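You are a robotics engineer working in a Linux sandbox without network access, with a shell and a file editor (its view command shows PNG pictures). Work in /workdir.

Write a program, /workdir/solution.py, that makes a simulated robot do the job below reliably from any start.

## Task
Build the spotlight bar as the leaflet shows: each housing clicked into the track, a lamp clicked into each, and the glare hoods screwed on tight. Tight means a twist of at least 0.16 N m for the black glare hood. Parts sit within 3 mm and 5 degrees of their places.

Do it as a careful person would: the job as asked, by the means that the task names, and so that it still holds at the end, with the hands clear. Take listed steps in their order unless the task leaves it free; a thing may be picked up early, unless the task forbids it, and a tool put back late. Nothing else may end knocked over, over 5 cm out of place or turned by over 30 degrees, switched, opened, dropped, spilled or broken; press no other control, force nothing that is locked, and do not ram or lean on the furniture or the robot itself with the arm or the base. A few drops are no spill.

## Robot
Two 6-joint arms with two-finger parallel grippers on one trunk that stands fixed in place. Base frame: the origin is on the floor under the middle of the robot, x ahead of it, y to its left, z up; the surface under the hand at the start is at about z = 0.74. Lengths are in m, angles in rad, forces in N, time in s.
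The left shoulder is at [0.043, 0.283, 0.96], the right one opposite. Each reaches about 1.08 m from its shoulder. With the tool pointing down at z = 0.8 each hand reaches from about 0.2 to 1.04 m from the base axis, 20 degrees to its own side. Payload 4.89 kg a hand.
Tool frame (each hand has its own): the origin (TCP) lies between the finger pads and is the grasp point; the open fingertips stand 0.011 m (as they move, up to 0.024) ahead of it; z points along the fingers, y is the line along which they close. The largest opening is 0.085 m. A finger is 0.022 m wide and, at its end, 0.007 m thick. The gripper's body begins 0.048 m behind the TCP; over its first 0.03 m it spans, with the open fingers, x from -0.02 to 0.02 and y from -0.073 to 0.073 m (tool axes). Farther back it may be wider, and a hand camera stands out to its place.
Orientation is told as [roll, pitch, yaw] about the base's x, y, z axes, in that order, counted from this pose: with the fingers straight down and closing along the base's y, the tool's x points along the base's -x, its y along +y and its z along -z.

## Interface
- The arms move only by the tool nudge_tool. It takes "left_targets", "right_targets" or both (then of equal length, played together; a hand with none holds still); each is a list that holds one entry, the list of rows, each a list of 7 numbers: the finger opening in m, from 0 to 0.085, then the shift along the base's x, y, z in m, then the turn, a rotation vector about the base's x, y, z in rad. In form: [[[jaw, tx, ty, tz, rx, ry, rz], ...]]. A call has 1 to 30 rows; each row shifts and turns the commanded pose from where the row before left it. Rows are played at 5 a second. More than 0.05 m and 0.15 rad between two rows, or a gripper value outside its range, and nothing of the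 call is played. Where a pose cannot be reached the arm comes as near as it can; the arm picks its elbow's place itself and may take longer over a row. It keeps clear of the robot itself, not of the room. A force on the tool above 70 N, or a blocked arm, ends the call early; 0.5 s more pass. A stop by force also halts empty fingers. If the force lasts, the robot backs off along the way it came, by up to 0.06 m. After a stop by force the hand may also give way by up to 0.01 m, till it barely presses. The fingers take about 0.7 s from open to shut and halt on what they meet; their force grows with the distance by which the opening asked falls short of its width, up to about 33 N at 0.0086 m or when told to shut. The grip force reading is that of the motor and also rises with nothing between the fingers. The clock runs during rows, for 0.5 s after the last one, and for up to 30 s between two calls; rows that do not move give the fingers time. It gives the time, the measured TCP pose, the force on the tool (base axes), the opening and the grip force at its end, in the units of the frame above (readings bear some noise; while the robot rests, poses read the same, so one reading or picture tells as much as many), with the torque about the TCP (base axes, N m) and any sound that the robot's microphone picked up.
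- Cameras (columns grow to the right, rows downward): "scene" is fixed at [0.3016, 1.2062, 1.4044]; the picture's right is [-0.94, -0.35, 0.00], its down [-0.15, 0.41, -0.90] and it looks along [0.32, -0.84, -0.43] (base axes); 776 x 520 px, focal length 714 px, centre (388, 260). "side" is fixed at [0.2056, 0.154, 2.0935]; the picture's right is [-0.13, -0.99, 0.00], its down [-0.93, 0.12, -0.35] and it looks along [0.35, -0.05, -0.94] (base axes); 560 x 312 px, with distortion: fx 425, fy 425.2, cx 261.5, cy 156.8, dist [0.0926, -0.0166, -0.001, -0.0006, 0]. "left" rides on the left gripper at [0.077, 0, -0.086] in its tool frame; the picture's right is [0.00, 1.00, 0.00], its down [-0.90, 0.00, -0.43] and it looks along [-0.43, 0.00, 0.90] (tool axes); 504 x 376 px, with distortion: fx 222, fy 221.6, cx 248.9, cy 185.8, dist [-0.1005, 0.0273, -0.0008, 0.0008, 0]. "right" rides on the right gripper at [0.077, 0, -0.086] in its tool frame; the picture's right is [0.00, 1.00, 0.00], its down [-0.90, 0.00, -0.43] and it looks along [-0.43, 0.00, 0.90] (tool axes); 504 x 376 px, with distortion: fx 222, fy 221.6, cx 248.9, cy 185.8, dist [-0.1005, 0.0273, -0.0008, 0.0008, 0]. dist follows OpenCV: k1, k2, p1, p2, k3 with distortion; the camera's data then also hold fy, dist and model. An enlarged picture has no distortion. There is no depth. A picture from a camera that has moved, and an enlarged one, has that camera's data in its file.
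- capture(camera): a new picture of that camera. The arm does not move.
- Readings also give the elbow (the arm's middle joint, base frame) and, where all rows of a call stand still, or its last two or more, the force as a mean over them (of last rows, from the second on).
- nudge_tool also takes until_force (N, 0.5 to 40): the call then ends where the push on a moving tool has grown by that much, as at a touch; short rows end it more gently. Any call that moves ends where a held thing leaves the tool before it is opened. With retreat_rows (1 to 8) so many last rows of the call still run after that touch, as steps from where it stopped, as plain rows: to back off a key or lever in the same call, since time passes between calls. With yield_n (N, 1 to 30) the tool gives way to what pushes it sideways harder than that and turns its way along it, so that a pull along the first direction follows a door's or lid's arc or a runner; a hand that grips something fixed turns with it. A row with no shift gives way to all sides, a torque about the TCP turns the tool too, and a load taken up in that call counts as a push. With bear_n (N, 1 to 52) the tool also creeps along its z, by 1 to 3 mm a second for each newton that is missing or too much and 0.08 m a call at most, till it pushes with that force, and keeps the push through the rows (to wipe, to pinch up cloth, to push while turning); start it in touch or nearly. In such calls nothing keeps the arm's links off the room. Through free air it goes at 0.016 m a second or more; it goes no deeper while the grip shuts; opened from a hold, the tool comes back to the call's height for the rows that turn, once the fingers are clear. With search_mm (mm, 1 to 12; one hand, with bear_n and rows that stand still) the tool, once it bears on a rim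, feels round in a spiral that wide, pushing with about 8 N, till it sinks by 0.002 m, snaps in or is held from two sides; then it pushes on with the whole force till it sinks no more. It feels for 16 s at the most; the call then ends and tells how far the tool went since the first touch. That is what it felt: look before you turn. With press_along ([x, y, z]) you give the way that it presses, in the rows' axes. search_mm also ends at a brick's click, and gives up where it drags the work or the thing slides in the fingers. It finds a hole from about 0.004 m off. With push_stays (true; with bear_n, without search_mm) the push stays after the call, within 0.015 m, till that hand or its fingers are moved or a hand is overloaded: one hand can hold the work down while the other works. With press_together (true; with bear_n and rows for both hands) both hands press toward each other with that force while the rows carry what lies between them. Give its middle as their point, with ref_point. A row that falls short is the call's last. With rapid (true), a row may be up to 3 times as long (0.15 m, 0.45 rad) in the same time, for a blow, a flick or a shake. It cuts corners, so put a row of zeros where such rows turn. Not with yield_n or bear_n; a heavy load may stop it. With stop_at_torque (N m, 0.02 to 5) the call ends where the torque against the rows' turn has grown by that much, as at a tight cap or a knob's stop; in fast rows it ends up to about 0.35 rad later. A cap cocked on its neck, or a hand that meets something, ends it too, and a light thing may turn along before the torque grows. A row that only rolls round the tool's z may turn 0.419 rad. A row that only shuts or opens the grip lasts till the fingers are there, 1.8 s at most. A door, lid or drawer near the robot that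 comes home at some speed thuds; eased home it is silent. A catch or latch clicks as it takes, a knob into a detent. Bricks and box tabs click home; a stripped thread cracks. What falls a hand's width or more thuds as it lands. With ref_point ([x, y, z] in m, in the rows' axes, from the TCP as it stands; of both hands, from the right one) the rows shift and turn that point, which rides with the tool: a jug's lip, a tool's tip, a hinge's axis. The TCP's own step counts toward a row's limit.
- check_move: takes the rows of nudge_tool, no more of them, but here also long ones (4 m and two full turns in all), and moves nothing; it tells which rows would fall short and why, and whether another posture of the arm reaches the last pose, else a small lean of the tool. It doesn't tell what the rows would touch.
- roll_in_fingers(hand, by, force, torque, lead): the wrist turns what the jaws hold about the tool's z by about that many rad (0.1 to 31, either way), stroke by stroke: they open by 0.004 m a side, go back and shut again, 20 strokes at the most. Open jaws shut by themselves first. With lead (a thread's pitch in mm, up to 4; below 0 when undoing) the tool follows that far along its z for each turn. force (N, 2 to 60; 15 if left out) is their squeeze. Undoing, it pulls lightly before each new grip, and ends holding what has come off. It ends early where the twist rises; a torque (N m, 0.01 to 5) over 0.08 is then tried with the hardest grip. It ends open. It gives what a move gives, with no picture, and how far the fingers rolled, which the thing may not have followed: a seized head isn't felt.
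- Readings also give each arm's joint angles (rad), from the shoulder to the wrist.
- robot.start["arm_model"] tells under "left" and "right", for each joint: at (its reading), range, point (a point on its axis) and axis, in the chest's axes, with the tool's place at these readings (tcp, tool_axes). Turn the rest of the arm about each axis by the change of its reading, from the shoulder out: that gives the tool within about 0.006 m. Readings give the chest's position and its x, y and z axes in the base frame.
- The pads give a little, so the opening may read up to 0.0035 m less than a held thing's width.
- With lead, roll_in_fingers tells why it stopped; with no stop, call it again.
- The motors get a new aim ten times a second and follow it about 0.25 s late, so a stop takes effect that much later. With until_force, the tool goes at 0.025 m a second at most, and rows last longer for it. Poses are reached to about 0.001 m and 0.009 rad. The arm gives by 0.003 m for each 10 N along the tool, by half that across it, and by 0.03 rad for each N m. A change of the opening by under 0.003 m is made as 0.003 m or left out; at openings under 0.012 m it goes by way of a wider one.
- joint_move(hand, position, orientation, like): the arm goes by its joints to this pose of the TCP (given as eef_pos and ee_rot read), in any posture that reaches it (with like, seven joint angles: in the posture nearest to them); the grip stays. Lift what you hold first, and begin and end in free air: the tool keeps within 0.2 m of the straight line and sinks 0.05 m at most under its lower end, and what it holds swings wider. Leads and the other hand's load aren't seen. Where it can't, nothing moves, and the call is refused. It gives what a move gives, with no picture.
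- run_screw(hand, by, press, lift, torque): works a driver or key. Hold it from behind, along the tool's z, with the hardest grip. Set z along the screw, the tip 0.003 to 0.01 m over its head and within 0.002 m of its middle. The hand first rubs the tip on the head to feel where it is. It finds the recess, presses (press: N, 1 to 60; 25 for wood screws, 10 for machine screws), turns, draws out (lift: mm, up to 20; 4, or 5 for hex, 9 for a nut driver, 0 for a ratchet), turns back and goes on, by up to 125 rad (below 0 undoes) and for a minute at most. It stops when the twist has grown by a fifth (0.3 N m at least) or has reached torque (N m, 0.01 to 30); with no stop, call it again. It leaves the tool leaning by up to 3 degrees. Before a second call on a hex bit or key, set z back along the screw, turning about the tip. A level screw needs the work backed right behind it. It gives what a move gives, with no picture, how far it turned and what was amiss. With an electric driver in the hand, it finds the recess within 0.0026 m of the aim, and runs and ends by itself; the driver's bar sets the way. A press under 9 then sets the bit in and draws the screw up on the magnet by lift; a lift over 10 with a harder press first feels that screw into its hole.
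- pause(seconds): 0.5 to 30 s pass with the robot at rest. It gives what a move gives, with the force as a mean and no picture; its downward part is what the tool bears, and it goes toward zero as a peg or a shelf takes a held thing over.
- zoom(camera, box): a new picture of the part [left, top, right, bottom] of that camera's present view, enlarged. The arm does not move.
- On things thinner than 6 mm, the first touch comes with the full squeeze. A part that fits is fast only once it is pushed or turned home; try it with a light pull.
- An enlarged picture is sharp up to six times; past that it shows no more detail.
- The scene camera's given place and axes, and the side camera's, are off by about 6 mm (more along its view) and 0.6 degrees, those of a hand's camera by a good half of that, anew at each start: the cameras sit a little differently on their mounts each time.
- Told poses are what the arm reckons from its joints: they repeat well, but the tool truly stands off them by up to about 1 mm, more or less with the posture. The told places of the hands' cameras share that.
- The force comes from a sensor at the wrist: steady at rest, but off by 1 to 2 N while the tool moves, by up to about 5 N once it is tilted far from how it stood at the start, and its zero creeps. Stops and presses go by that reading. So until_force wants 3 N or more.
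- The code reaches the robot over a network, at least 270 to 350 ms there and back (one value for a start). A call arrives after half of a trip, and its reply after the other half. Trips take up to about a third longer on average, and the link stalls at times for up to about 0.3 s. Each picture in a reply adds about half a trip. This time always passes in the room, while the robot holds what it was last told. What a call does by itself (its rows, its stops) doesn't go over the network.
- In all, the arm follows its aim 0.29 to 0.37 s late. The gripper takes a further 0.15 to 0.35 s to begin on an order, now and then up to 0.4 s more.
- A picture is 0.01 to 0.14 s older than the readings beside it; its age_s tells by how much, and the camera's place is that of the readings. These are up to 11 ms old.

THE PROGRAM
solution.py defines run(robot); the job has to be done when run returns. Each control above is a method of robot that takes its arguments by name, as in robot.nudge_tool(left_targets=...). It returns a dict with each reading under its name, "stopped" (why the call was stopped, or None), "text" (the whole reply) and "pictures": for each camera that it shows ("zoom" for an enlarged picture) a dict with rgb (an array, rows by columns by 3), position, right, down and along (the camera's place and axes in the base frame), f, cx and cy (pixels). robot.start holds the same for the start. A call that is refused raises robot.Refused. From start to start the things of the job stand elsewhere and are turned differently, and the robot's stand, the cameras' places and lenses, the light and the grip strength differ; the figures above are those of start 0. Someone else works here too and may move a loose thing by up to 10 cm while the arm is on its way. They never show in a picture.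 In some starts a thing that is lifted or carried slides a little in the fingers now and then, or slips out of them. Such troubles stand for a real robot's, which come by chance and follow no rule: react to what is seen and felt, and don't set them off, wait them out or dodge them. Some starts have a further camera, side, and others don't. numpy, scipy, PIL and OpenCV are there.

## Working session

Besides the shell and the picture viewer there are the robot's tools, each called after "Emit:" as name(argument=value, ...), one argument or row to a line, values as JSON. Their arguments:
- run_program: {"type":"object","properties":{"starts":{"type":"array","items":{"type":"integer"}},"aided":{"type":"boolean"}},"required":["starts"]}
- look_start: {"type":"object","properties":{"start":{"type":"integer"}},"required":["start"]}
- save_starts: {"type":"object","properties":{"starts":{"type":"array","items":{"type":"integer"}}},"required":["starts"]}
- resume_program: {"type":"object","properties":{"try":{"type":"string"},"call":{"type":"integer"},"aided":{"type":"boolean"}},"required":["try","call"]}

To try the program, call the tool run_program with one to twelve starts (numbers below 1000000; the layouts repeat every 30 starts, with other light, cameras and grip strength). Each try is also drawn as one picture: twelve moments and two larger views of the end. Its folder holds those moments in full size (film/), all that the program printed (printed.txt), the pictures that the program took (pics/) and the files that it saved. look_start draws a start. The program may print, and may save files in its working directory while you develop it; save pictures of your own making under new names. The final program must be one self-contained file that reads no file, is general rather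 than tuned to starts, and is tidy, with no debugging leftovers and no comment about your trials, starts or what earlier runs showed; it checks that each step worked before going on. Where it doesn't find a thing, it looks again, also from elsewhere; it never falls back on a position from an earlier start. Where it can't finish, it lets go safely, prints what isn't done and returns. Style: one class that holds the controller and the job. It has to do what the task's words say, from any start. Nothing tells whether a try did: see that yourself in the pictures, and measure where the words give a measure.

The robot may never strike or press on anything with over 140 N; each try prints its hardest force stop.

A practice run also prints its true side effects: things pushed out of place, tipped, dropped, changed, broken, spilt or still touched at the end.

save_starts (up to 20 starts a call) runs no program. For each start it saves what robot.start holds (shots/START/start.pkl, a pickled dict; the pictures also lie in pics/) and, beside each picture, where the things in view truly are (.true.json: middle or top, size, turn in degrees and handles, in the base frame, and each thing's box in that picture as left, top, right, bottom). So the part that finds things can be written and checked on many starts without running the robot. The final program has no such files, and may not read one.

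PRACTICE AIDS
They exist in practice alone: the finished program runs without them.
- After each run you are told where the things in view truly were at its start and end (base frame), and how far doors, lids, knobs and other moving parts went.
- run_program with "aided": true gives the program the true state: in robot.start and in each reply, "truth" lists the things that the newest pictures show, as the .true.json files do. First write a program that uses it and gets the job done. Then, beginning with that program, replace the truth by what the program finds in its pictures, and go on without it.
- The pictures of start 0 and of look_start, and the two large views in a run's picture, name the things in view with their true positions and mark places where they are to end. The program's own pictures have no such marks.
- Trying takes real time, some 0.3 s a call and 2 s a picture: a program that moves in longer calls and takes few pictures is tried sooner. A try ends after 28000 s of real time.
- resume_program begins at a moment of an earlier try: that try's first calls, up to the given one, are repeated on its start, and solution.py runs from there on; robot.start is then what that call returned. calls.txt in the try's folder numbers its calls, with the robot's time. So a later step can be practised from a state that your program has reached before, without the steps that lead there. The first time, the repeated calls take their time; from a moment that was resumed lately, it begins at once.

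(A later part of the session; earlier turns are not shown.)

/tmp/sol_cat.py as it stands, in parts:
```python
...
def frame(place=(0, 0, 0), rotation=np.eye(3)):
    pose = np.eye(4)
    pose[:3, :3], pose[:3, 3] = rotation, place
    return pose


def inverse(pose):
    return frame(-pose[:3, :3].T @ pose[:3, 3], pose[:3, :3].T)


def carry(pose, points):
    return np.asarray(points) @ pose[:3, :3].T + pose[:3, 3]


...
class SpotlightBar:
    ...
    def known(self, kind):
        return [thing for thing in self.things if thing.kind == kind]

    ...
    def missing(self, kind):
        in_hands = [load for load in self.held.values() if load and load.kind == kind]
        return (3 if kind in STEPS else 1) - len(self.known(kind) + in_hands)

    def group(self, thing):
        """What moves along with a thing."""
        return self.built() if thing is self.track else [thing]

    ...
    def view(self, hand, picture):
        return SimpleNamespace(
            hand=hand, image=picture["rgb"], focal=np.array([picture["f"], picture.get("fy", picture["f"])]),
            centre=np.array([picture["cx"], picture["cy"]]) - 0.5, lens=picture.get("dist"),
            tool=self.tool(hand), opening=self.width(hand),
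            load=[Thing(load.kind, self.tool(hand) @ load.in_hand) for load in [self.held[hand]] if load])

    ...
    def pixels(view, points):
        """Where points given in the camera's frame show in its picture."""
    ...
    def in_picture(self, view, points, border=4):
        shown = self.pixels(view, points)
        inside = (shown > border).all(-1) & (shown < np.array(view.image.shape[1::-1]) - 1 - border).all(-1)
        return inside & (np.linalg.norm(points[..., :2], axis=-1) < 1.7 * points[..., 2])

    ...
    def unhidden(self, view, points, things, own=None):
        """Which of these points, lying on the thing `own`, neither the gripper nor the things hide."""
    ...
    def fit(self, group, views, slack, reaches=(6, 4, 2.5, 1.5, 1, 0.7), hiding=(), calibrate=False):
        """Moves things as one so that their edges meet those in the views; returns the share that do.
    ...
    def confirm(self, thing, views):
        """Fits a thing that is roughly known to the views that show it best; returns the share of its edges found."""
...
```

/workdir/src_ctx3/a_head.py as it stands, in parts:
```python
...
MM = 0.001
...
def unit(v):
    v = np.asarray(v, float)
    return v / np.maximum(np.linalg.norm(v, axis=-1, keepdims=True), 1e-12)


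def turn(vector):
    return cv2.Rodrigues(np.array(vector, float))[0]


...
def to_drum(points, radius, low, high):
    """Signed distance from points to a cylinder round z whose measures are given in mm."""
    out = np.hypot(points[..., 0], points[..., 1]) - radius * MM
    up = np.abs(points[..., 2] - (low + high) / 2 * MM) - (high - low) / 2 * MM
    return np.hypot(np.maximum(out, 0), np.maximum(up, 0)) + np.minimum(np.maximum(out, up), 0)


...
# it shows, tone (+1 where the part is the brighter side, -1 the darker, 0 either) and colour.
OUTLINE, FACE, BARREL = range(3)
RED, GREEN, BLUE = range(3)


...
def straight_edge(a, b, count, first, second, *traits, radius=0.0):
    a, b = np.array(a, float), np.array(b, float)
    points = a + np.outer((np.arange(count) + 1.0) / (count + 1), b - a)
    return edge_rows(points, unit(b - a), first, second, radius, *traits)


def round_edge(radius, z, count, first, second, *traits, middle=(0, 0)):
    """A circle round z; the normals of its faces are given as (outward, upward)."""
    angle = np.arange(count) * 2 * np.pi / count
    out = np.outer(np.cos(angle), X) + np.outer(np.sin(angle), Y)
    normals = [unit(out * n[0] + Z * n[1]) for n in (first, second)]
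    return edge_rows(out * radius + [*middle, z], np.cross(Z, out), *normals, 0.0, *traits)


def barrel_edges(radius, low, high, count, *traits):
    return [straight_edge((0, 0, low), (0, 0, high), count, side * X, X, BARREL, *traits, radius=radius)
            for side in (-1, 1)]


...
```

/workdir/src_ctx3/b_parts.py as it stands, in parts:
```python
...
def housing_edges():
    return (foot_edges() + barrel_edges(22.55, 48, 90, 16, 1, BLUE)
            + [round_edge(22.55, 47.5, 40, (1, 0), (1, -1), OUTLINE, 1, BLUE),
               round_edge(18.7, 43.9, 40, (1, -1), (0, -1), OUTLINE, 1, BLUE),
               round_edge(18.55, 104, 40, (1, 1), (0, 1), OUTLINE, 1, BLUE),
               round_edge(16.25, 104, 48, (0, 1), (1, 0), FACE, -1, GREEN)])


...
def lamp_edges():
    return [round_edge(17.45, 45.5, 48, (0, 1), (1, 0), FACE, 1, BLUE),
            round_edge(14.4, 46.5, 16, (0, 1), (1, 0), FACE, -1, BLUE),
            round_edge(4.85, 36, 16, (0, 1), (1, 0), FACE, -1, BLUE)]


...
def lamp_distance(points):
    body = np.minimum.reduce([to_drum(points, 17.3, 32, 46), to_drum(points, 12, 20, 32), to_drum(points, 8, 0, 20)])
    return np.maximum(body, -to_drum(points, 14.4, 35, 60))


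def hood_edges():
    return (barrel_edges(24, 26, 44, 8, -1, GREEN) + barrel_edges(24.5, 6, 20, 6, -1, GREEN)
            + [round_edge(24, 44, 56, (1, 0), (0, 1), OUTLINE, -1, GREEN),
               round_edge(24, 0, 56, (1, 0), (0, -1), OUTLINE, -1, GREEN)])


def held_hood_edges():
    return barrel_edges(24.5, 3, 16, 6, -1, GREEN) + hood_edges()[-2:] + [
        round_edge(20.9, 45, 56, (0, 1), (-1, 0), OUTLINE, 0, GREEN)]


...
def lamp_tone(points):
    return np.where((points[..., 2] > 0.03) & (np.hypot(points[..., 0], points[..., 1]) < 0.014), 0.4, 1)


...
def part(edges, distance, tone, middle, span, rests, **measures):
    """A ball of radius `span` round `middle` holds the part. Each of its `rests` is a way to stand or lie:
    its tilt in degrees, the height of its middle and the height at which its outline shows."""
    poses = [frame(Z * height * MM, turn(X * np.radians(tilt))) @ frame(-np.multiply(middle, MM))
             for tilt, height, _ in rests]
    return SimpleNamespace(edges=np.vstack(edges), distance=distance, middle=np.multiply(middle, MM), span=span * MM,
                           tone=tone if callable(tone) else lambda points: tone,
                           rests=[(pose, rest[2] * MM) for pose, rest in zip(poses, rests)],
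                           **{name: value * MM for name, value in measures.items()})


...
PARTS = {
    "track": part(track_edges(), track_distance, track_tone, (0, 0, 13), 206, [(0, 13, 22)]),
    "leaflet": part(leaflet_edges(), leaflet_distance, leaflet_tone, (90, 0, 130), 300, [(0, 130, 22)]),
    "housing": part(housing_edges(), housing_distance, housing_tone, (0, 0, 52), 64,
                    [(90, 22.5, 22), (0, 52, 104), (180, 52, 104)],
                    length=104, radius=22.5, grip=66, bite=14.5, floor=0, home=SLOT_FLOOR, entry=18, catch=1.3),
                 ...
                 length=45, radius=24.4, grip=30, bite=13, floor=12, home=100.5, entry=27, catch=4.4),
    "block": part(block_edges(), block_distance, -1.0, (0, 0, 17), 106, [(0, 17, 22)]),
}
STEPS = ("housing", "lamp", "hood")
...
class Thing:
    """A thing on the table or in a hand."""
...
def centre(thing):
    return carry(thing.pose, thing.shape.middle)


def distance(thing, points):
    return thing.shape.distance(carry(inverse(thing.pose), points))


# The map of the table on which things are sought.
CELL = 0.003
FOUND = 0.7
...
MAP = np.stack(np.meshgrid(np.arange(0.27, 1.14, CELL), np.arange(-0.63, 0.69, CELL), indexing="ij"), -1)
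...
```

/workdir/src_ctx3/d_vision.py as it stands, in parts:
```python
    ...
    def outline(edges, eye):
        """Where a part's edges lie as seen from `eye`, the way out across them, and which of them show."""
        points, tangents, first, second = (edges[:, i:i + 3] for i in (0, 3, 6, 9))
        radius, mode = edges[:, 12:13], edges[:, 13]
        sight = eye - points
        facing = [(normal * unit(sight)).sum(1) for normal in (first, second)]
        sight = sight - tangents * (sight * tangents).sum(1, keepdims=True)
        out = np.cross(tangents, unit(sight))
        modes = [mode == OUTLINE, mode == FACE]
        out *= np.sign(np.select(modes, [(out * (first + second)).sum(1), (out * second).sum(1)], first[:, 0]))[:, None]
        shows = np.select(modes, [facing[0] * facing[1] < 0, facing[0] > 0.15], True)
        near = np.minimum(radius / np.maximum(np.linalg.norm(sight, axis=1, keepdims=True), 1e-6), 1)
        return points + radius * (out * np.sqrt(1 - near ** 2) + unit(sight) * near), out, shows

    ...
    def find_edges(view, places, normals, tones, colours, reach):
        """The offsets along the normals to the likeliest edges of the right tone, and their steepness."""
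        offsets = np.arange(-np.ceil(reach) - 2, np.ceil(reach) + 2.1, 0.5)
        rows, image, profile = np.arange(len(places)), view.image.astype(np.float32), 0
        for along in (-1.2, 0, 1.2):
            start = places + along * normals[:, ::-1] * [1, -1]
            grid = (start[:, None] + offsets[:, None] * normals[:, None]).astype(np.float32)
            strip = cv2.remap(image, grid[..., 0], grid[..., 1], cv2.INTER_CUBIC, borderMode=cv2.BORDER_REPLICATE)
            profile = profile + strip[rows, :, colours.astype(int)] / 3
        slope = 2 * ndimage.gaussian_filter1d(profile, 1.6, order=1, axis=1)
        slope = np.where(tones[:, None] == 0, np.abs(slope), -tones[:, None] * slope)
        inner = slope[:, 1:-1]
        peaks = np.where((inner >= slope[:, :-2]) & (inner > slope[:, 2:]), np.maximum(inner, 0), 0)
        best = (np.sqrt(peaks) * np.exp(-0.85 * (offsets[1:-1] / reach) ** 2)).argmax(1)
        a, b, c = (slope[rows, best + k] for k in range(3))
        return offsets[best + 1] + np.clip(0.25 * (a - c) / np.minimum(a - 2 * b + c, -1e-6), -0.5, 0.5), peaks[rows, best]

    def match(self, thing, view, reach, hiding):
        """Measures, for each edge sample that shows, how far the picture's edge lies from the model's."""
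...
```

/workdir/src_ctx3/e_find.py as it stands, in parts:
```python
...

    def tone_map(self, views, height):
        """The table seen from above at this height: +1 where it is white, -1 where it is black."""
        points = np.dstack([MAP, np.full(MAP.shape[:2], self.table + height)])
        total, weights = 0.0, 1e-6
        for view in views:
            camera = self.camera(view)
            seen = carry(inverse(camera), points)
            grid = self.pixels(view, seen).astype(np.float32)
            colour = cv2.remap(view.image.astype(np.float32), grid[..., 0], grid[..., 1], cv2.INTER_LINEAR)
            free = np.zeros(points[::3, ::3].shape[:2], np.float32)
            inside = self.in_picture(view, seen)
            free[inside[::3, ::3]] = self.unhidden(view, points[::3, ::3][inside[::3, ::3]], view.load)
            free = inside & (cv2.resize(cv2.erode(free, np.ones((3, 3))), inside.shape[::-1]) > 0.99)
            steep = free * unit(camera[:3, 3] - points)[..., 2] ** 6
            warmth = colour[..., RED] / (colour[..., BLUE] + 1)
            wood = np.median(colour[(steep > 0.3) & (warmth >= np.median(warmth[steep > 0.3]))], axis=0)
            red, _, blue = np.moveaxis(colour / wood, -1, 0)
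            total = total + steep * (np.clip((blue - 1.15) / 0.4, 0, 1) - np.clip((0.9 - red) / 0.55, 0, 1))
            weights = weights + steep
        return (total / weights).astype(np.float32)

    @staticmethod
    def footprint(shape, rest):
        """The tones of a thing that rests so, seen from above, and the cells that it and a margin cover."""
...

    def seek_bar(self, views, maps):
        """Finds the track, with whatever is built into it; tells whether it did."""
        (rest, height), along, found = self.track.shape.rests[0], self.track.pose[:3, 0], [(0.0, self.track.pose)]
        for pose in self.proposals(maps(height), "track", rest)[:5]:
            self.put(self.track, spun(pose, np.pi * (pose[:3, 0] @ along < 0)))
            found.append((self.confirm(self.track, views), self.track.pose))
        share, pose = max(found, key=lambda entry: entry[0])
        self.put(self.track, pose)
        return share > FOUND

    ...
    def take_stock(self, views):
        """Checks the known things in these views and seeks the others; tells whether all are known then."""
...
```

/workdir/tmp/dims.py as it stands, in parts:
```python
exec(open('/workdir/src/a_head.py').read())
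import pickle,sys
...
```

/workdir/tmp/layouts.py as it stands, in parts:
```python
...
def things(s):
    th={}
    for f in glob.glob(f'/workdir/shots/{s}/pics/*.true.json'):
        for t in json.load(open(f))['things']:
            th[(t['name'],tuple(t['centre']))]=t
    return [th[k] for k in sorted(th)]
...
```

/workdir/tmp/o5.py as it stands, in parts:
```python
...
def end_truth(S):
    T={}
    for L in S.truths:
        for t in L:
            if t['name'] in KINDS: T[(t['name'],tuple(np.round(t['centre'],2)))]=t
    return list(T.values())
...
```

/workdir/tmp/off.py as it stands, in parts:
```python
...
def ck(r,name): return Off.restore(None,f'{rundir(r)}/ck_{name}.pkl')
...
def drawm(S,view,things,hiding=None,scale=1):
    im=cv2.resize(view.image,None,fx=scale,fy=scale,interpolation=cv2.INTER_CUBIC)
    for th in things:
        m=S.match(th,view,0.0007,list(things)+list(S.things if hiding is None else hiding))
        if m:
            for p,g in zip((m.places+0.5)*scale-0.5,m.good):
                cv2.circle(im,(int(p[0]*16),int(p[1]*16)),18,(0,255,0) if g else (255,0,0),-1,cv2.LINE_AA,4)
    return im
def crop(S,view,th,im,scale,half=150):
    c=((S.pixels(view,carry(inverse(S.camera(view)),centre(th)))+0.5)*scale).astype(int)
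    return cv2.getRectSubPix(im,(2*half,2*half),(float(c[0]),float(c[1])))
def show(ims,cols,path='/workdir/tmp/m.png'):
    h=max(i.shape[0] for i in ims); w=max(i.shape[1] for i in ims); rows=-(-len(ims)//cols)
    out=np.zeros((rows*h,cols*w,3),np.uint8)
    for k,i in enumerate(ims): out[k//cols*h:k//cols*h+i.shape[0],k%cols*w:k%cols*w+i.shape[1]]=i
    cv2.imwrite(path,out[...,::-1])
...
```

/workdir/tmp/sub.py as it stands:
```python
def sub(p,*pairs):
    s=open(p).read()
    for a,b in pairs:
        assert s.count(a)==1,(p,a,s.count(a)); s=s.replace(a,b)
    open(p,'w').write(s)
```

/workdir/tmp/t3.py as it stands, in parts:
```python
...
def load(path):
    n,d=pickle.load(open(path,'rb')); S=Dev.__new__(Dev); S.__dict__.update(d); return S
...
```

View /workdir/tmp/m.png

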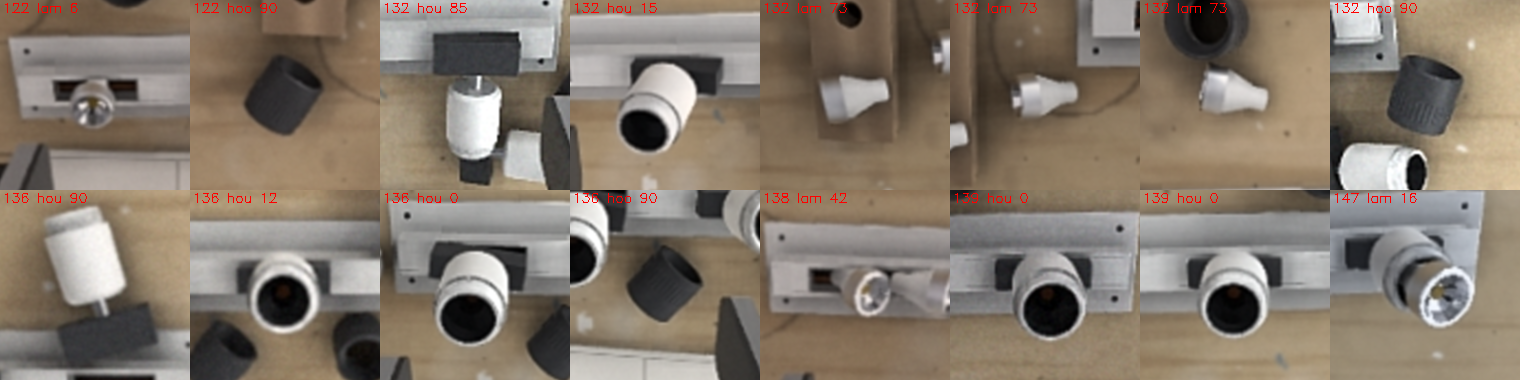

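```bash
cd /workdir && cat > tmp/e1.py <<'EOF'
exec(open('/workdir/tmp/sub.py').read())
sub('src/a_head.py',
("""OUTLINE, FACE, BARREL = range(3)
RED, GREEN, BLUE = range(3)
""","""OUTLINE, FACE = range(2)
RED, GREEN, BLUE, COOL = range(4)
CHANNELS = np.float32([[1, 0, 0, -0.9], [0, 1, 0, 0], [0, 0, 1, 1.5]])
"""),
('''def barrel_edges(radius, low, high, count, *traits):
    return [straight_edge((0, 0, low), (0, 0, high), count, side * X, X, BARREL, *traits, radius=radius)
            for side in (-1, 1)]
''','''def barrel_edges(low, high, count, *traits):
    """The sides of a cylinder or cone round z whose ends are given as (radius, z)."""
    edges, half = [], np.pi / 48
    slope = (low[0] - high[0]) / (high[1] - low[1])
    for angle in np.arange(48) * 2 * half:
        first, out, second = (turn(Z * (angle + aside)) @ X for aside in (-half, 0, half))
        edges.append(straight_edge(out * low[0] + Z * low[1], out * high[0] + Z * high[1], count,
                                   unit(first + Z * slope), unit(second + Z * slope), OUTLINE, *traits))
    return edges
'''))
sub('src/b_parts.py',
("barrel_edges(22.55, 48, 90, 16, 1, BLUE)","barrel_edges((22.57, 48), (22.57, 90), 16, 1, BLUE)"),
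("barrel_edges(24, 26, 44, 8, -1, GREEN) + barrel_edges(24.5, 6, 20, 6, -1, GREEN)","barrel_edges((24, 26), (24, 44), 8, -1, GREEN) + barrel_edges((24.5, 6), (24.5, 20), 6, -1, GREEN)"),
("barrel_edges(24.5, 3, 16, 6, -1, GREEN)","barrel_edges((24.5, 3), (24.5, 16), 6, -1, GREEN)"),
('''    return [round_edge(17.45, 45.5, 48, (0, 1), (1, 0), FACE, 1, BLUE),
            round_edge(14.4, 46.5, 16, (0, 1), (1, 0), FACE, -1, BLUE),
            round_edge(4.85, 36, 16, (0, 1), (1, 0), FACE, -1, BLUE)]
''','''    return (barrel_edges((8, 1), (8, 12), 4, 1, COOL) + barrel_edges((8, 12), (17.2, 32), 8, 1, COOL)
            + barrel_edges((17.45, 32), (17.45, 45.5), 5, 1, COOL)
            + [round_edge(17.45, 45.5, 56, (0, 1), (1, 0), OUTLINE, 1, COOL),
               round_edge(17.4, 32, 56, (1, 0), (1, -0.46), OUTLINE, 1, COOL),
               round_edge(8, 0.5, 24, (1, 0), (0, -1), OUTLINE, 1, COOL),
               round_edge(14.4, 46.5, 16, (0, 1), (1, 0), FACE, -1, BLUE),
               round_edge(4.85, 36, 16, (0, 1), (1, 0), FACE, -1, BLUE)])
'''),
('''    body = np.minimum.reduce([to_drum(points, 17.3, 32, 46), to_drum(points, 12, 20, 32), to_drum(points, 8, 0, 20)])
    return np.maximum(body, -to_drum(points, 14.4, 35, 60))
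''','''    radius = np.interp(points[..., 2] / MM, (12, 32), (8, 17.3))
    return np.maximum(to_drum(points, radius, 0, 46), -to_drum(points, 14.4, 35, 60))
'''))
sub('src/d_vision.py',
('''        modes = [mode == OUTLINE, mode == FACE]
        out *= np.sign(np.select(modes, [(out * (first + second)).sum(1), (out * second).sum(1)], first[:, 0]))[:, None]
        shows = np.select(modes, [facing[0] * facing[1] < 0, facing[0] > 0.15], True)
''','''        out *= np.sign((out * (second + first * (mode == OUTLINE)[:, None])).sum(1, keepdims=True))
        shows = np.where(mode == OUTLINE, facing[0] * facing[1] < 0, facing[0] > 0.15)
'''),
("view.image.astype(np.float32), 0\n","view.image @ CHANNELS, 0\n"))
EOF
python3 tmp/e1.py && cat > tmp/o6.py <<'EOF'
exec(open('/workdir/tmp/off.py').read())
ims=[];out=[]
for d in sorted(glob.glob('/workdir/runs/019_*')):
    seen=set(); row=[]
    for l in open(d+'/log.txt'):
        m=re.match(r'\[(\d+)\] confirm (\w+) ([\d.]+) \[(.*)\]',l)
        if not m or m.group(2)!=sys.argv[1]: continue
        n=int(m.group(1)); c=np.array(m.group(4).split(),float)
        if not os.path.exists(f'{d}/ck_v{n}.pkl'): continue
        S=ck(d,f'v{n}'); th=min(S.known(sys.argv[1]),key=lambda t:np.linalg.norm(centre(t)-c))
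        if (n,id(th)) in seen or (n,tuple(np.round(c,2))) in seen: continue
        seen.add((n,tuple(np.round(c,2))))
        v=S.last_view; sh=S.confirm(th,[v]); row.append(f'{m.group(3)}>{sh:.2f}({np.linalg.norm(centre(th)-c)*1000:.1f})')
        out.append((sh,crop(S,v,th,drawm(S,v,[th],scale=3),3,110)))
    print(d[-8:],' '.join(row))
out.sort(key=lambda e:e[0]); show([e[1] for e in out[:12]+out[-2:]],7)
EOF
time python3 tmp/o6.py lamp
```

```text
start100 0.81>0.65(0.5) 0.88>0.91(0.1) 0.82>0.61(0.5) 0.94>0.96(0.1) 0.75>0.75(0.1)
start104 0.8>0.63(0.7) 0.92>0.86(0.2) 0.6>0.69(0.1) 0.72>0.70(0.6) 0.69>0.70(0.9) 0.57>0.69(0.1) 0.85>0.79(0.1)
start107 0.84>0.62(0.5) 0.78>0.74(0.1) 0.82>0.63(0.4) 0.75>0.64(1.0) 0.82>0.62(0.3)
start110 0.82>0.63(0.2) 1.0>1.00(0.0) 0.82>0.59(0.9) 0.95>0.97(0.0) 0.81>0.62(0.9)
start114 0.81>0.62(0.7) 0.81>0.74(0.2) 0.78>0.63(0.5) 0.74>0.71(0.4) 0.81>0.61(0.6)
start116 0.86>0.80(0.4) 0.76>0.73(0.3) 0.85>0.69(0.6) 0.69>0.75(1.2) 0.64>0.59(0.1) 0.85>0.75(0.1)
_start91 0.82>0.70(0.3) 0.85>0.95(0.7) 0.86>0.69(0.2) 0.89>0.95(0.6) 0.88>0.78(0.3)
_start94 0.82>0.62(1.4) 0.75>0.71(0.1) 0.88>0.62(0.6) 0.69>0.70(0.1) 0.81>0.59(1.1)
real	0m3.828s
user	0m3.772s
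sys	0m0.267s
```

View /workdir/tmp/m.png

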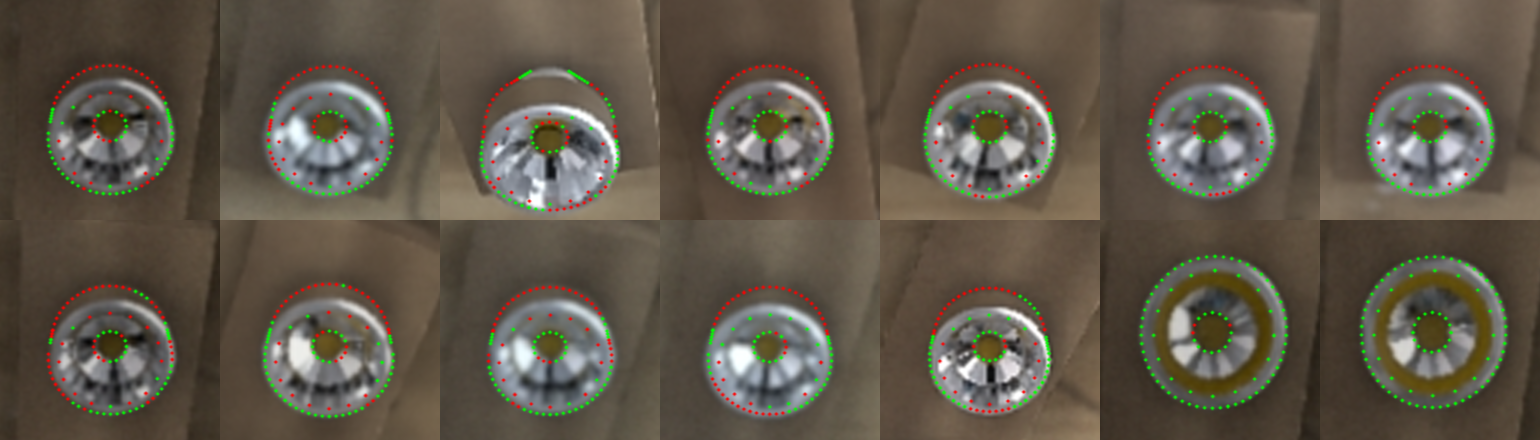

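```bash
cd /workdir && cat > tmp/e1.py <<'EOF'
exec(open('/workdir/tmp/sub.py').read())
sub('src/b_parts.py',
('''            + barrel_edges((17.45, 32), (17.45, 45.5), 5, 1, COOL)
            + [round_edge(17.45, 45.5, 56, (0, 1), (1, 0), OUTLINE, 1, COOL),
               round_edge(17.4, 32, 56, (1, 0), (1, -0.46), OUTLINE, 1, COOL),
               round_edge(8, 0.5, 24, (1, 0), (0, -1), OUTLINE, 1, COOL),
''','''            + [round_edge(17.45, 45.5, 48, (0, 1), (1, 0), FACE, 1, COOL),
               round_edge(17.45, 46, 24, (0, 1), (1, 0), OUTLINE, 1, COOL),
               round_edge(17.3, 32, 24, (1, -0.8), (0, 1), FACE, 1, COOL),
               round_edge(8, 0.5, 24, (1, 0), (0, -1), OUTLINE, 1, COOL),
'''))
EOF
python3 tmp/e1.py && python3 tmp/o6.py lamp; python3 tmp/o6.py hood; python3 tmp/o6.py housing;  python3 tmp/o6.py lamp >/dev/null
```

```text
start100 0.81>0.85(0.1) 0.88>0.90(0.1) 0.82>0.83(0.0) 0.94>0.95(0.0) 0.75>0.83(0.2)
start104 0.8>0.83(0.1) 0.92>0.96(0.1) 0.6>0.75(0.7) 0.72>0.78(0.3) 0.69>0.79(0.9) 0.57>0.72(0.8) 0.85>0.91(0.2)
start107 0.84>0.90(0.1) 0.78>0.84(0.3) 0.82>0.87(0.1) 0.75>0.79(0.4) 0.82>0.88(0.0)
start110 0.82>0.85(0.1) 1.0>1.00(0.1) 0.82>0.84(0.1) 0.95>0.98(0.0) 0.81>0.84(0.1)
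start114 0.81>0.84(0.0) 0.81>0.84(0.3) 0.78>0.81(0.1) 0.74>0.79(0.1) 0.81>0.85(0.1)
start116 0.86>0.88(0.0) 0.76>0.83(0.3) 0.85>0.87(0.0) 0.69>0.82(1.2) 0.64>0.72(0.7) 0.85>0.85(0.2)
_start91 0.82>0.86(0.2) 0.85>0.87(0.2) 0.86>0.89(0.1) 0.89>0.91(0.2) 0.88>0.89(0.1)
_start94 0.82>0.86(0.1) 0.75>0.83(0.3) 0.88>0.90(0.1) 0.69>0.81(1.2) 0.81>0.85(0.1)
start100 
start104 0.98>0.98(0.0) 0.96>0.98(0.1) 1.0>1.00(0.1) 0.98>0.98(0.0)
start107 0.99>0.99(0.1) 1.0>1.00(0.1) 0.95>0.96(0.1) 0.97>0.95(0.1) 1.0>1.00(0.1) 1.0>1.00(0.0) 0.95>0.96(0.0)
start110 0.96>0.95(0.1) 1.0>1.00(0.1) 1.0>1.00(0.0) 0.99>0.99(0.1) 0.99>1.00(0.0) 1.0>1.00(0.1)
start114 1.0>1.00(0.0) 1.0>0.99(0.1) 0.96>0.95(0.0) 0.99>0.99(0.1) 1.0>1.00(0.1) 1.0>0.98(0.0) 1.0>0.99(0.1)
start116 1.0>1.00(0.1) 0.93>0.93(0.1) 1.0>0.99(0.1) 0.95>0.93(0.0)
_start91 0.95>0.96(0.1) 1.0>1.00(0.0) 1.0>1.00(0.1) 0.94>0.93(0.1) 1.0>1.00(0.0)
_start94 1.0>1.00(0.1) 0.92>0.90(0.2) 0.89>0.89(0.1) 0.95>0.95(0.2) 1.0>1.00(0.1) 1.0>1.00(0.1) 1.0>1.00(0.2)
start100 0.98>0.98(0.1) 1.0>1.00(0.1) 1.0>1.00(0.1)
start104 0.99>0.99(0.1) 0.9>0.90(0.0) 0.91>0.91(0.0) 0.96>0.96(0.0) 0.85>0.85(0.0) 0.97>0.97(0.0)
start107 0.98>0.98(0.0) 0.99>0.99(0.1) 1.0>1.00(0.1) 0.06>0.06(0.1) 0.99>0.99(0.0) 0.99>0.99(0.0)
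start110 0.99>0.99(0.1) 0.94>0.94(0.1) 0.77>0.76(0.1) 0.96>0.96(0.0) 0.78>0.79(0.1) 0.97>0.97(0.0)
start114 1.0>1.00(0.0) 0.8>0.80(0.0) 0.97>0.97(0.0) 0.96>0.96(0.1) 0.99>0.99(0.1)
start116 1.0>1.00(0.1) 0.13>0.14(0.1) 0.99>0.99(0.1) 1.0>1.00(0.1) 0.95>0.95(0.0)
_start91 1.0>1.00(0.0) 0.99>0.99(0.0) 0.94>0.94(0.1) 0.08>0.11(0.1) 0.93>0.93(0.1) 0.98>0.98(0.1)
_start94 0.81>0.81(0.1) 0.92>0.92(0.0) 0.97>0.97(0.1) 0.98>0.98(0.0) 0.97>0.97(0.0)
```

View /workdir/tmp/m.png

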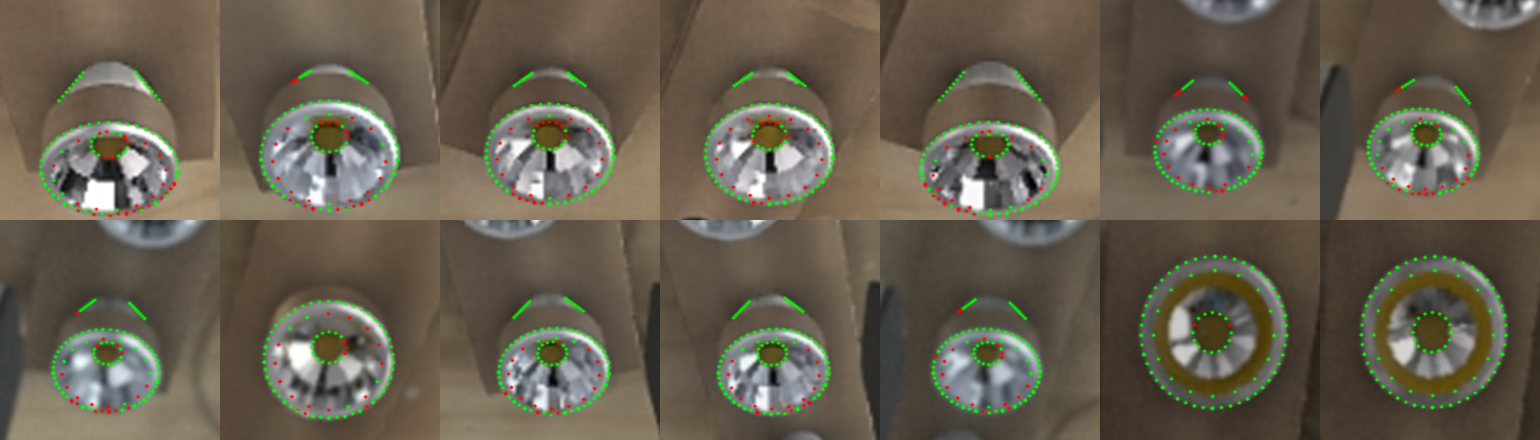

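```bash
cd /workdir && cat > tmp/e1.py <<'EOF'
exec(open('/workdir/tmp/sub.py').read())
sub('src/b_parts.py',
('''               round_edge(14.4, 46.5, 16, (0, 1), (1, 0), FACE, -1, BLUE),
''',''),
('''    return np.where((points[..., 2] > 0.03) & (np.hypot(points[..., 0], points[..., 1]) < 0.014), 0.4, 1)
''','''    return np.select([points[..., 2] < 0.032, points[..., 2] > 0.045, np.hypot(points[..., 0], points[..., 1]) < 0.016],
                     [1, 0.8, 0.6], 0.4)
'''),
('''tone=tone if callable(tone) else lambda points: tone,''','''tone=tone if callable(tone) else lambda points: np.full(points.shape[:-1], tone),'''),
('''block_distance, -1.0,''','''block_distance, -0.2,'''),
('''# The map of the table on which things are sought.
''','''def skin(shape):
    """Points spread over a part's surface, counted from its middle, with their normals and tones."""
    span = np.linspace(-shape.span, shape.span, 13)
    points = shape.middle + np.reshape(np.meshgrid(span, span, span), (3, -1)).T @ turn((0.3, 0.5, 0.2))
    points = points[np.abs(shape.distance(points)) < shape.span / 12]
    normals = unit(np.transpose([shape.distance(points + step) - shape.distance(points - step) for step in np.eye(3) * MM]))
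    points -= normals * shape.distance(points)[:, None]
    return points - shape.middle, normals, shape.tone(points)


# The map of the table on which things are sought.
'''))
s=open('src/e_find.py').read()
a=s.index('    def tone_map'); b=s.index('    @staticmethod\n    def footprint')
s=s[:a]+'''    def tones_seen(self, view, height):
        """The table's map at this height as a view shows it (+1 white, -1 black), and how well it does."""
        points, camera = np.dstack([MAP, np.full(MAP.shape[:2], self.table + height)]), self.camera(view)
        seen = carry(inverse(camera), points)
        grid = self.pixels(view, seen).astype(np.float32)
        colour = cv2.remap(view.image.astype(np.float32), grid[..., 0], grid[..., 1], cv2.INTER_LINEAR)
        free = np.zeros(points[::3, ::3].shape[:2], np.float32)
        inside = self.in_picture(view, seen)
        free[inside[::3, ::3]] = self.unhidden(view, points[::3, ::3][inside[::3, ::3]], view.load)
        free = inside & (cv2.resize(cv2.erode(free, np.ones((3, 3))), inside.shape[::-1]) > 0.99)
        steep = free * unit(camera[:3, 3] - points)[..., 2] ** 6
        warmth = colour[..., RED] / (colour[..., BLUE] + 1)
        wood = np.median(colour[(steep > 0.3) & (warmth >= np.median(warmth[steep > 0.3]))], axis=0)
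        red, _, blue = np.moveaxis(colour / wood, -1, 0)
        return np.clip((blue - 1.15) / 0.4, 0, 1) - np.clip((0.9 - red) / 0.55, 0, 1), steep

    def tone_map(self, views, height):
        tones, weights = np.stack([self.tones_seen(view, height) for view in views], 1)
        return ((tones * weights).sum(0) / (weights.sum(0) + 1e-6)).astype(np.float32)

'''+s[b:]
a=s.index('    def seek_bar')
s=s[:a]+'''    def surprise(self, view):
        """For each line of sight to the table's map: the height at which it meets what is known,
        the tone seen along it, and by how much that differs from the tone that is due."""
        (tones, weights), eye = self.tones_seen(view, 0), self.camera(view)[:3, 3]
        ends = np.dstack([MAP, np.full(MAP.shape[:2], self.table)])
        rays, levels = (eye - ends) / (eye[2] - self.table), np.arange(0.15, 0, -0.003)
        heights, due = np.where(weights > 0.01, 0.0, 1.0), np.zeros_like(tones)
        for thing in self.things:
            near = np.linalg.norm(np.cross(centre(thing) - ends, unit(rays)), axis=2) < thing.shape.span
            near &= heights < 1
            points = carry(inverse(thing.pose), ends[near, None] + rays[near, None] * levels[:, None])
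            inside = thing.shape.distance(points) < 0.0008
            first = inside.argmax(1)
            top, tone = levels[first] * inside.any(1), thing.shape.tone(points[np.arange(len(first)), first])
            due[near], heights[near] = np.where(top > heights[near], (tone, top), (due[near], heights[near]))
        return eye, np.where(np.isnan(due), 1.0, heights), tones, np.nan_to_num(tones - due) ** 2

    def gains(self, surface, places, rotations, surprises):
        """How much better the views are explained with a part at each of these poses."""
        points, normals = (np.float32(v) @ np.float32(rotations).transpose(0, 2, 1) for v in surface[:2])
        points += places[:, None] - Z * self.table
        total = -3 * (points[..., 2] < -0.003).mean(1)
        for eye, heights, tones, errors in surprises:
            sight = np.float32(eye - Z * self.table) - points
            cells = (points[..., :2] - sight[..., :2] * points[..., 2:] / sight[..., 2:] - MAP[0, 0]) / CELL + 0.5
            cells = np.ravel_multi_index(np.moveaxis(cells.astype(int), 2, 0), MAP.shape[:2], mode="clip")
            facing = np.maximum((normals * unit(sight[:, :1])).sum(2), 0) * (points[..., 2] > heights.take(cells))
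            total += 4 * (facing * (errors.take(cells) - (tones.take(cells) - surface[2]) ** 2)).mean(1) / len(surprises)
        return total

    def guesses(self, kind, spot, surprises):
        """Poses of any kind near a spot at which a part explains the views, the best first."""
        shape, random = PARTS[kind], np.random.default_rng(0)
        surface, climbers = skin(shape), np.arange(20)
        places = (*spot, self.table) + random.uniform((-0.055, -0.055, 0.01), (0.055, 0.055, 0.14), (4000, 3))
        rotations = Rotation.from_quat(random.normal(size=(4000, 4))).as_matrix()
        gains = self.gains(surface, places, rotations, surprises)
        best = np.argsort(-gains)[climbers]
        for spread in np.geomspace(1, 0.1, 14) if gains.max() > 0.05 else ():
            steps = random.normal(size=(len(climbers), 30, 6)) * spread
            steps[:, 0] = 0
            shifts, turns = np.split(steps.reshape(-1, 6), 2, axis=1)
            places = np.repeat(places[best], 30, axis=0) + 0.2 * shape.span * shifts
            rotations = Rotation.from_rotvec(0.5 * turns).as_matrix() @ np.repeat(rotations[best], 30, axis=0)
            gains = self.gains(surface, places, rotations, surprises)
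            best = gains.reshape(-1, 30).argmax(1) + 30 * climbers
        self.dbg = np.sort(gains[best])[::-1]
        return [frame(places[i], rotations[i]) @ frame(-shape.middle) for i in best[np.argsort(-gains[best])] if gains[i] > 0.15]

'''+s[a:]
open('src/e_find.py','w').write(s)
EOF
python3 tmp/e1.py && cat > tmp/o7.py <<'EOF'
exec(open('/workdir/tmp/o5.py').read().split("if __name__")[0])
def tilt(p): return round(float(np.degrees(np.arccos(np.clip(p[2,2],-1,1)))))
def cmp(T,th):
    L=[t for t in T if KINDS[t['name']]==th.kind]
    if not L: return f'{np.round(centre(th),3)} tilt {tilt(th.pose)}'
    t=min(L,key=lambda t:np.linalg.norm(np.array(t['centre'])-centre(th)))
    return f"d={np.round((centre(th)-t['centre'])*1000).astype(int).tolist()} tilt {tilt(th.pose)}/{t['tilt']}"
if __name__=='__main__':
  for r in map(int,sys.argv[1:]):
    S=ck(r,'end'); T=end_truth(S); print('==',r); t0=time.time(); old=set(S.things)
    S.take_stock(S.views)
    print('stock',round(time.time()-t0),[S.missing(k) for k in STEPS],[len(p) for p in S.seats])
    for th in S.things:
        if th not in old and th.kind in STEPS: print('  flat',th.kind,cmp(T,th))
    pickle.dump([(t.kind,t.pose) for t in S.things if t not in old],open(f'/workdir/tmp/flat{r}.pkl','wb'))
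    sur={}
    for t in T:
        k=KINDS[t['name']]
        if k not in STEPS or any(np.linalg.norm(centre(th)-t['centre'])<0.012 for th in S.known(k)) or t['centre'][2]<0.7: continue
        t0=time.time(); c=np.array(t['centre']); p=Thing(k,frame(c-PARTS[k].middle))
        vs=sorted([v for v in S.views if S.in_picture(v,carry(inverse(S.camera(v)),c),25) and S.unhidden(v,c[None]+Z*.03,[])[0]],key=lambda v:np.linalg.norm(S.camera(v)[:3,3]-c))[:5]
        for v in vs:
            if id(v) not in sur: sur[id(v)]=S.surprise(v)
        t1=time.time()
        G=S.guesses(k,c[:2]+[0.03,-0.03],[sur[id(v)] for v in vs])
        print(' ',k,'true tilt',t['tilt'],'z',round(c[2]-.74,3),len(vs),f'{t1-t0:.1f}s {time.time()-t1:.1f}s',S.dbg[[0,1,2,5,10,19]].round(2))
        for g in G[:3]:
            th=Thing(k,g); a=cmp(T,th); sh=S.fit([th],vs[:4],(0.004,0.005,0.15,0.15),(8,5,3,2,1.5,1),S.things)
            print('      ',a,'->',cmp(T,th),round(sh,2))
EOF
python3 tmp/o7.py 122 129 132 136 > tmp/a.txt & python3 tmp/o7.py 138 139 147 125; wait; cat tmp/a.txt
```

```text
== 138
stock 18 [0, 2, 3] [1, 2, 0]
  lamp true tilt 73 z 0.04 5 3.2s 1.7s [0.96 0.96 0.92 0.89 0.86 0.75]
       d=[-11, 0, 3] tilt 50/42 -> d=[0, 0, 1] tilt 42/42 0.73
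       d=[-14, 3, -4] tilt 49/42 -> d=[-13, 1, 4] tilt 47/42 0.26
       d=[-18, 8, -2] tilt 50/42 -> d=[-18, 12, -1] tilt 51/42 0.27
  lamp true tilt 42 z 0.031 5 0.8s 1.2s [1.18 1.18 1.16 1.1  1.05 0.94]
       d=[-16, 7, -6] tilt 51/42 -> d=[-18, 13, -11] tilt 61/42 0.23
       d=[-15, 8, -6] tilt 50/42 -> d=[-18, 13, -11] tilt 61/42 0.23
       d=[-14, 6, -3] tilt 49/42 -> d=[-17, 10, 5] tilt 46/42 0.26
  hood true tilt 0 z 0.127 5 1.1s 1.8s [1.46 1.46 1.46 1.43 1.38 1.19]
       d=[1, -1, 0] tilt 176/0 -> d=[1, 0, -1] tilt 179/0 0.89
       d=[1, -3, -2] tilt 172/0 -> d=[1, 0, -1] tilt 179/0 0.88
       d=[1, -1, -3] tilt 4/0 -> d=[1, 0, 1] tilt 0/0 0.9
  hood true tilt 0 z 0.127 5 0.0s 1.7s [2.21 2.2  2.19 2.17 2.12 1.85]
       d=[1, -1, -1] tilt 177/0 -> d=[1, 0, -1] tilt 179/0 0.89
       d=[1, 0, 0] tilt 1/0 -> d=[1, 0, 0] tilt 0/0 0.93
       d=[1, 0, -3] tilt 177/0 -> d=[1, 0, -1] tilt 180/0 0.88
== 139
stock 24 [0, 2, 0] [0, 0, 0]
  flat housing d=[2, 0, -8] tilt 0/0
  lamp true tilt 0 z 0.031 5 3.9s 1.4s [0.92 0.86 0.85 0.83 0.8  0.7 ]
       d=[-2, 5, -4] tilt 15/0 -> d=[0, 0, 0] tilt 2/0 0.71
       d=[-2, 2, 3] tilt 3/0 -> d=[0, 0, 0] tilt 2/0 0.73
       d=[-6, 5, -3] tilt 19/0 -> d=[0, 0, 0] tilt 2/0 0.74
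  lamp true tilt 180 z 0.023 5 1.0s 1.1s [0.94 0.94 0.94 0.94 0.93 0.89]
       d=[59, 13, 20] tilt 73/180 -> d=[65, 19, 11] tilt 68/180 0.25
       d=[62, 14, 16] tilt 75/180 -> d=[66, 19, 12] tilt 68/180 0.28
       d=[64, 15, 12] tilt 71/180 -> d=[64, 20, 9] tilt 81/180 0.39
== 147
stock 17 [0, 3, 0] [1, 0, 1]
  flat housing d=[2, -2, -2] tilt 87/74
  flat hood d=[0, 1, 0] tilt 0/0
  flat hood d=[-1, -1, 0] tilt 0/0
  flat hood d=[1, 0, 0] tilt 0/0
  lamp true tilt 0 z 0.105 5 3.9s 1.1s [0.9  0.88 0.86 0.84 0.79 0.57]
       d=[2, 1, -2] tilt 1/0 -> d=[1, 0, 0] tilt 2/0 0.83
       d=[5, 0, -1] tilt 11/0 -> d=[1, 0, 0] tilt 2/0 0.82
       d=[6, 0, -1] tilt 16/0 -> d=[1, 0, 0] tilt 2/0 0.84
  lamp true tilt 2 z 0.031 5 1.5s 1.1s [ 0.54  0.5   0.49  0.44  0.35 -0.01]
       d=[-3, -1, 1] tilt 6/2 -> d=[0, 0, 1] tilt 1/2 0.76
       d=[-3, 1, -6] tilt 8/2 -> d=[0, 0, 1] tilt 1/2 0.77
       d=[-4, 3, 1] tilt 8/2 -> d=[0, 0, 1] tilt 1/2 0.75
  lamp true tilt 16 z 0.111 5 1.3s 1.1s [0.54 0.53 0.53 0.52 0.51 0.43]
       d=[2, 3, -2] tilt 10/16 -> d=[1, 0, 0] tilt 17/16 0.78
       d=[3, 2, -6] tilt 25/16 -> d=[2, 3, -9] tilt 15/16 0.27
       d=[0, 12, -7] tilt 18/16 -> d=[0, 14, -7] tilt 19/16 0.45
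== 125
stock 22 [1, 2, 1] [0, 0, 0]
  flat housing [ 0.557 -0.114  0.762] tilt 91
  flat housing [0.703 0.076 0.763] tilt 93
  flat hood [0.552 0.207 0.762] tilt 0
  flat hood [1.091 0.278 0.764] tilt 91
  flat lamp [ 0.692 -0.34   0.782] tilt 0
== 122
stock 17 [0, 3, 0] [1, 1, 0]
  flat hood d=[0, 0, 1] tilt 0/0
  flat hood d=[0, 0, 1] tilt 0/0
  flat hood d=[1, 0, 0] tilt 90/90
  lamp true tilt 0 z 0.105 5 4.9s 1.2s [0.88 0.85 0.82 0.77 0.71 0.36]
       d=[1, 1, 0] tilt 4/0 -> d=[0, 0, 0] tilt 2/0 0.65
       d=[1, 2, 0] tilt 5/0 -> d=[0, 0, 0] tilt 2/0 0.66
       d=[-8, -2, 1] tilt 22/0 -> d=[0, 0, 0] tilt 1/0 0.64
  lamp true tilt 0 z 0.105 5 2.5s 1.6s [0.27 0.23 0.22 0.22 0.19 0.15]
       d=[105, -20, -61] tilt 90/0 -> d=[101, -23, -60] tilt 81/0 0.32
       d=[64, 33, -11] tilt 10/0 -> d=[66, 35, -19] tilt 22/0 0.25
       d=[71, 29, -28] tilt 29/0 -> d=[70, 27, -30] tilt 31/0 0.26
  lamp true tilt 6 z 0.032 5 0.9s 1.4s [0.87 0.85 0.83 0.8  0.75 0.54]
       d=[-8, 3, -3] tilt 26/6 -> d=[0, 0, 0] tilt 3/6 0.79
       d=[-13, 2, -4] tilt 40/6 -> d=[-11, 4, -4] tilt 29/6 0.33
       d=[-19, 1, -3] tilt 48/6 -> d=[-25, -1, -2] tilt 57/6 0.31
== 129
stock 11 [0, 0, 3] [2, 2, 2]
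  hood true tilt 0 z 0.127 5 4.2s 1.8s [2.15 2.14 2.14 2.11 2.1  1.9 ]
       d=[0, -1, -1] tilt 4/0 -> d=[0, -1, 0] tilt 0/0 0.81
       d=[-1, -1, 0] tilt 5/0 -> d=[0, -1, 0] tilt 0/0 0.76
       d=[-1, 0, 0] tilt 1/0 -> d=[0, -1, 0] tilt 0/0 0.81
  hood true tilt 0 z 0.127 5 1.6s 1.8s [2.   1.99 1.97 1.92 1.76 1.62]
       d=[0, 0, -2] tilt 175/0 -> d=[0, 0, -1] tilt 180/0 0.94
       d=[0, 0, -1] tilt 4/0 -> d=[0, 0, 0] tilt 0/0 0.96
       d=[0, -1, -3] tilt 5/0 -> d=[0, 0, 0] tilt 0/0 0.94
  hood true tilt 0 z 0.127 5 0.0s 1.8s [2.08 2.07 2.05 1.99 1.85 1.64]
       d=[1, 0, -1] tilt 6/0 -> d=[0, 0, 0] tilt 0/0 0.88
       d=[1, 1, -1] tilt 9/0 -> d=[0, 0, 0] tilt 0/0 0.87
       d=[1, 0, 0] tilt 7/0 -> d=[0, 0, 0] tilt 0/0 0.88
== 132
stock 26 [3, 2, 0] [0, 0, 0]
  flat hood d=[-1, 0, 0] tilt 0/0
  flat lamp d=[-1, 0, 0] tilt 73/73
  housing true tilt 85 z 0.039 5 3.3s 0.9s [0.99 0.98 0.97 0.96 0.9  0.23]
       d=[-1, 0, -3] tilt 75/85 -> d=[0, -1, 1] tilt 85/85 0.8
       d=[-2, -2, 3] tilt 84/85 -> d=[-1, -1, 1] tilt 85/85 0.8
       d=[0, -1, 0] tilt 67/85 -> d=[0, -1, 1] tilt 85/85 0.8
  housing true tilt 75 z 0.024 5 0.5s 0.4s [0.01 0.   0.   0.   0.   0.  ]
  housing true tilt 15 z 0.067 5 1.3s 0.3s [-0.07 -0.08 -0.09 -0.14 -0.23 -0.28]
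  lamp true tilt 73 z 0.014 5 1.2s 1.1s [0.67 0.67 0.66 0.63 0.6  0.48]
       d=[1, 0, -1] tilt 72/73 -> d=[0, 0, -1] tilt 68/73 0.8
       d=[1, 0, 0] tilt 72/73 -> d=[0, 0, -1] tilt 68/73 0.78
       d=[3, -1, -5] tilt 69/73 -> d=[1, 0, -1] tilt 68/73 0.81
  lamp true tilt 73 z 0.048 5 0.4s 1.2s [0.76 0.76 0.73 0.68 0.59 0.47]
       d=[0, 0, -1] tilt 69/73 -> d=[1, 0, -1] tilt 69/73 0.77
       d=[0, 0, 1] tilt 68/73 -> d=[1, 0, -1] tilt 69/73 0.79
       d=[0, 2, 1] tilt 67/73 -> d=[1, 0, -1] tilt 69/73 0.78
== 136
stock 26 [2, 2, 1] [0, 0, 0]
  flat housing d=[1, -1, 1] tilt 90/90
  flat hood d=[-1, -1, 1] tilt 0/0
  flat hood d=[0, -1, 1] tilt 0/0
  flat lamp d=[0, 0, 1] tilt 0/0
  housing true tilt 0 z 0.078 5 2.8s 0.3s [-0.13 -0.17 -0.24 -0.25 -0.28 -0.3 ]
  housing true tilt 12 z 0.071 5 1.1s 0.4s [-0.05 -0.07 -0.08 -0.09 -0.13 -0.17]
  lamp true tilt 0 z 0.023 5 0.5s 0.4s [-0.23 -0.27 -0.27 -0.28 -0.31 -0.33]
  lamp true tilt 1 z 0.042 5 0.6s 0.4s [-0.01 -0.04 -0.04 -0.05 -0.1  -0.13]
  hood true tilt 90 z 0.025 5 0.0s 1.7s [0.88 0.88 0.88 0.87 0.86 0.83]
       d=[-1, 0, -1] tilt 94/90 -> d=[1, -1, -1] tilt 89/90 0.98
       d=[-1, -2, -2] tilt 89/90 -> d=[0, 0, -1] tilt 91/90 0.96
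       d=[-4, -4, -1] tilt 5/90 -> d=[-1, -1, -2] tilt 2/90 0.41
```

```bash
cd /workdir && cat > tmp/o8.py <<'EOF'
exec(open('/workdir/tmp/o7.py').read().split("if __name__")[0])
r=int(sys.argv[1]); S=ck(r,'end'); T=end_truth(S)
for k,p in pickle.load(open(f'/workdir/tmp/flat{r}.pkl','rb')): S.things.append(Thing(k,p))
print([(t.kind,centre(t).round(3)) for t in S.things]); print([(KINDS[t['name']],t['centre'],t['tilt']) for t in T])
ims=[]
for i in map(int,sys.argv[2:]):
    v=S.views[i]; eye,h,tones,err=S.surprise(v)
    f=lambda a:np.dstack([np.clip(a,0,255).astype(np.uint8)]*3)[::-1,::-1]
    ims+=[v.image,f(tones*127+127),f(np.where(h<1,err*200+50,0))]
show(ims,3)
EOF
python3 tmp/o8.py 136 1 5 10
```

```text
Traceback (most recent call last):
  File "/workdir/tmp/o8.py", line 1, in <module>
    exec(open('/workdir/tmp/o7.py').read().split("if __name__")[0])
    ~~~~^^^^^^^^^^^^^^^^^^^^^^^^^^^^^^^^^^^^^^^^^^^^^^^^^^^^^^^^^^^
  File "<string>", line 1
    exec(open('/workdir/tmp/o5.py').read().split("
                                                 ^
SyntaxError: unterminated string literal (detected at line 1)
```

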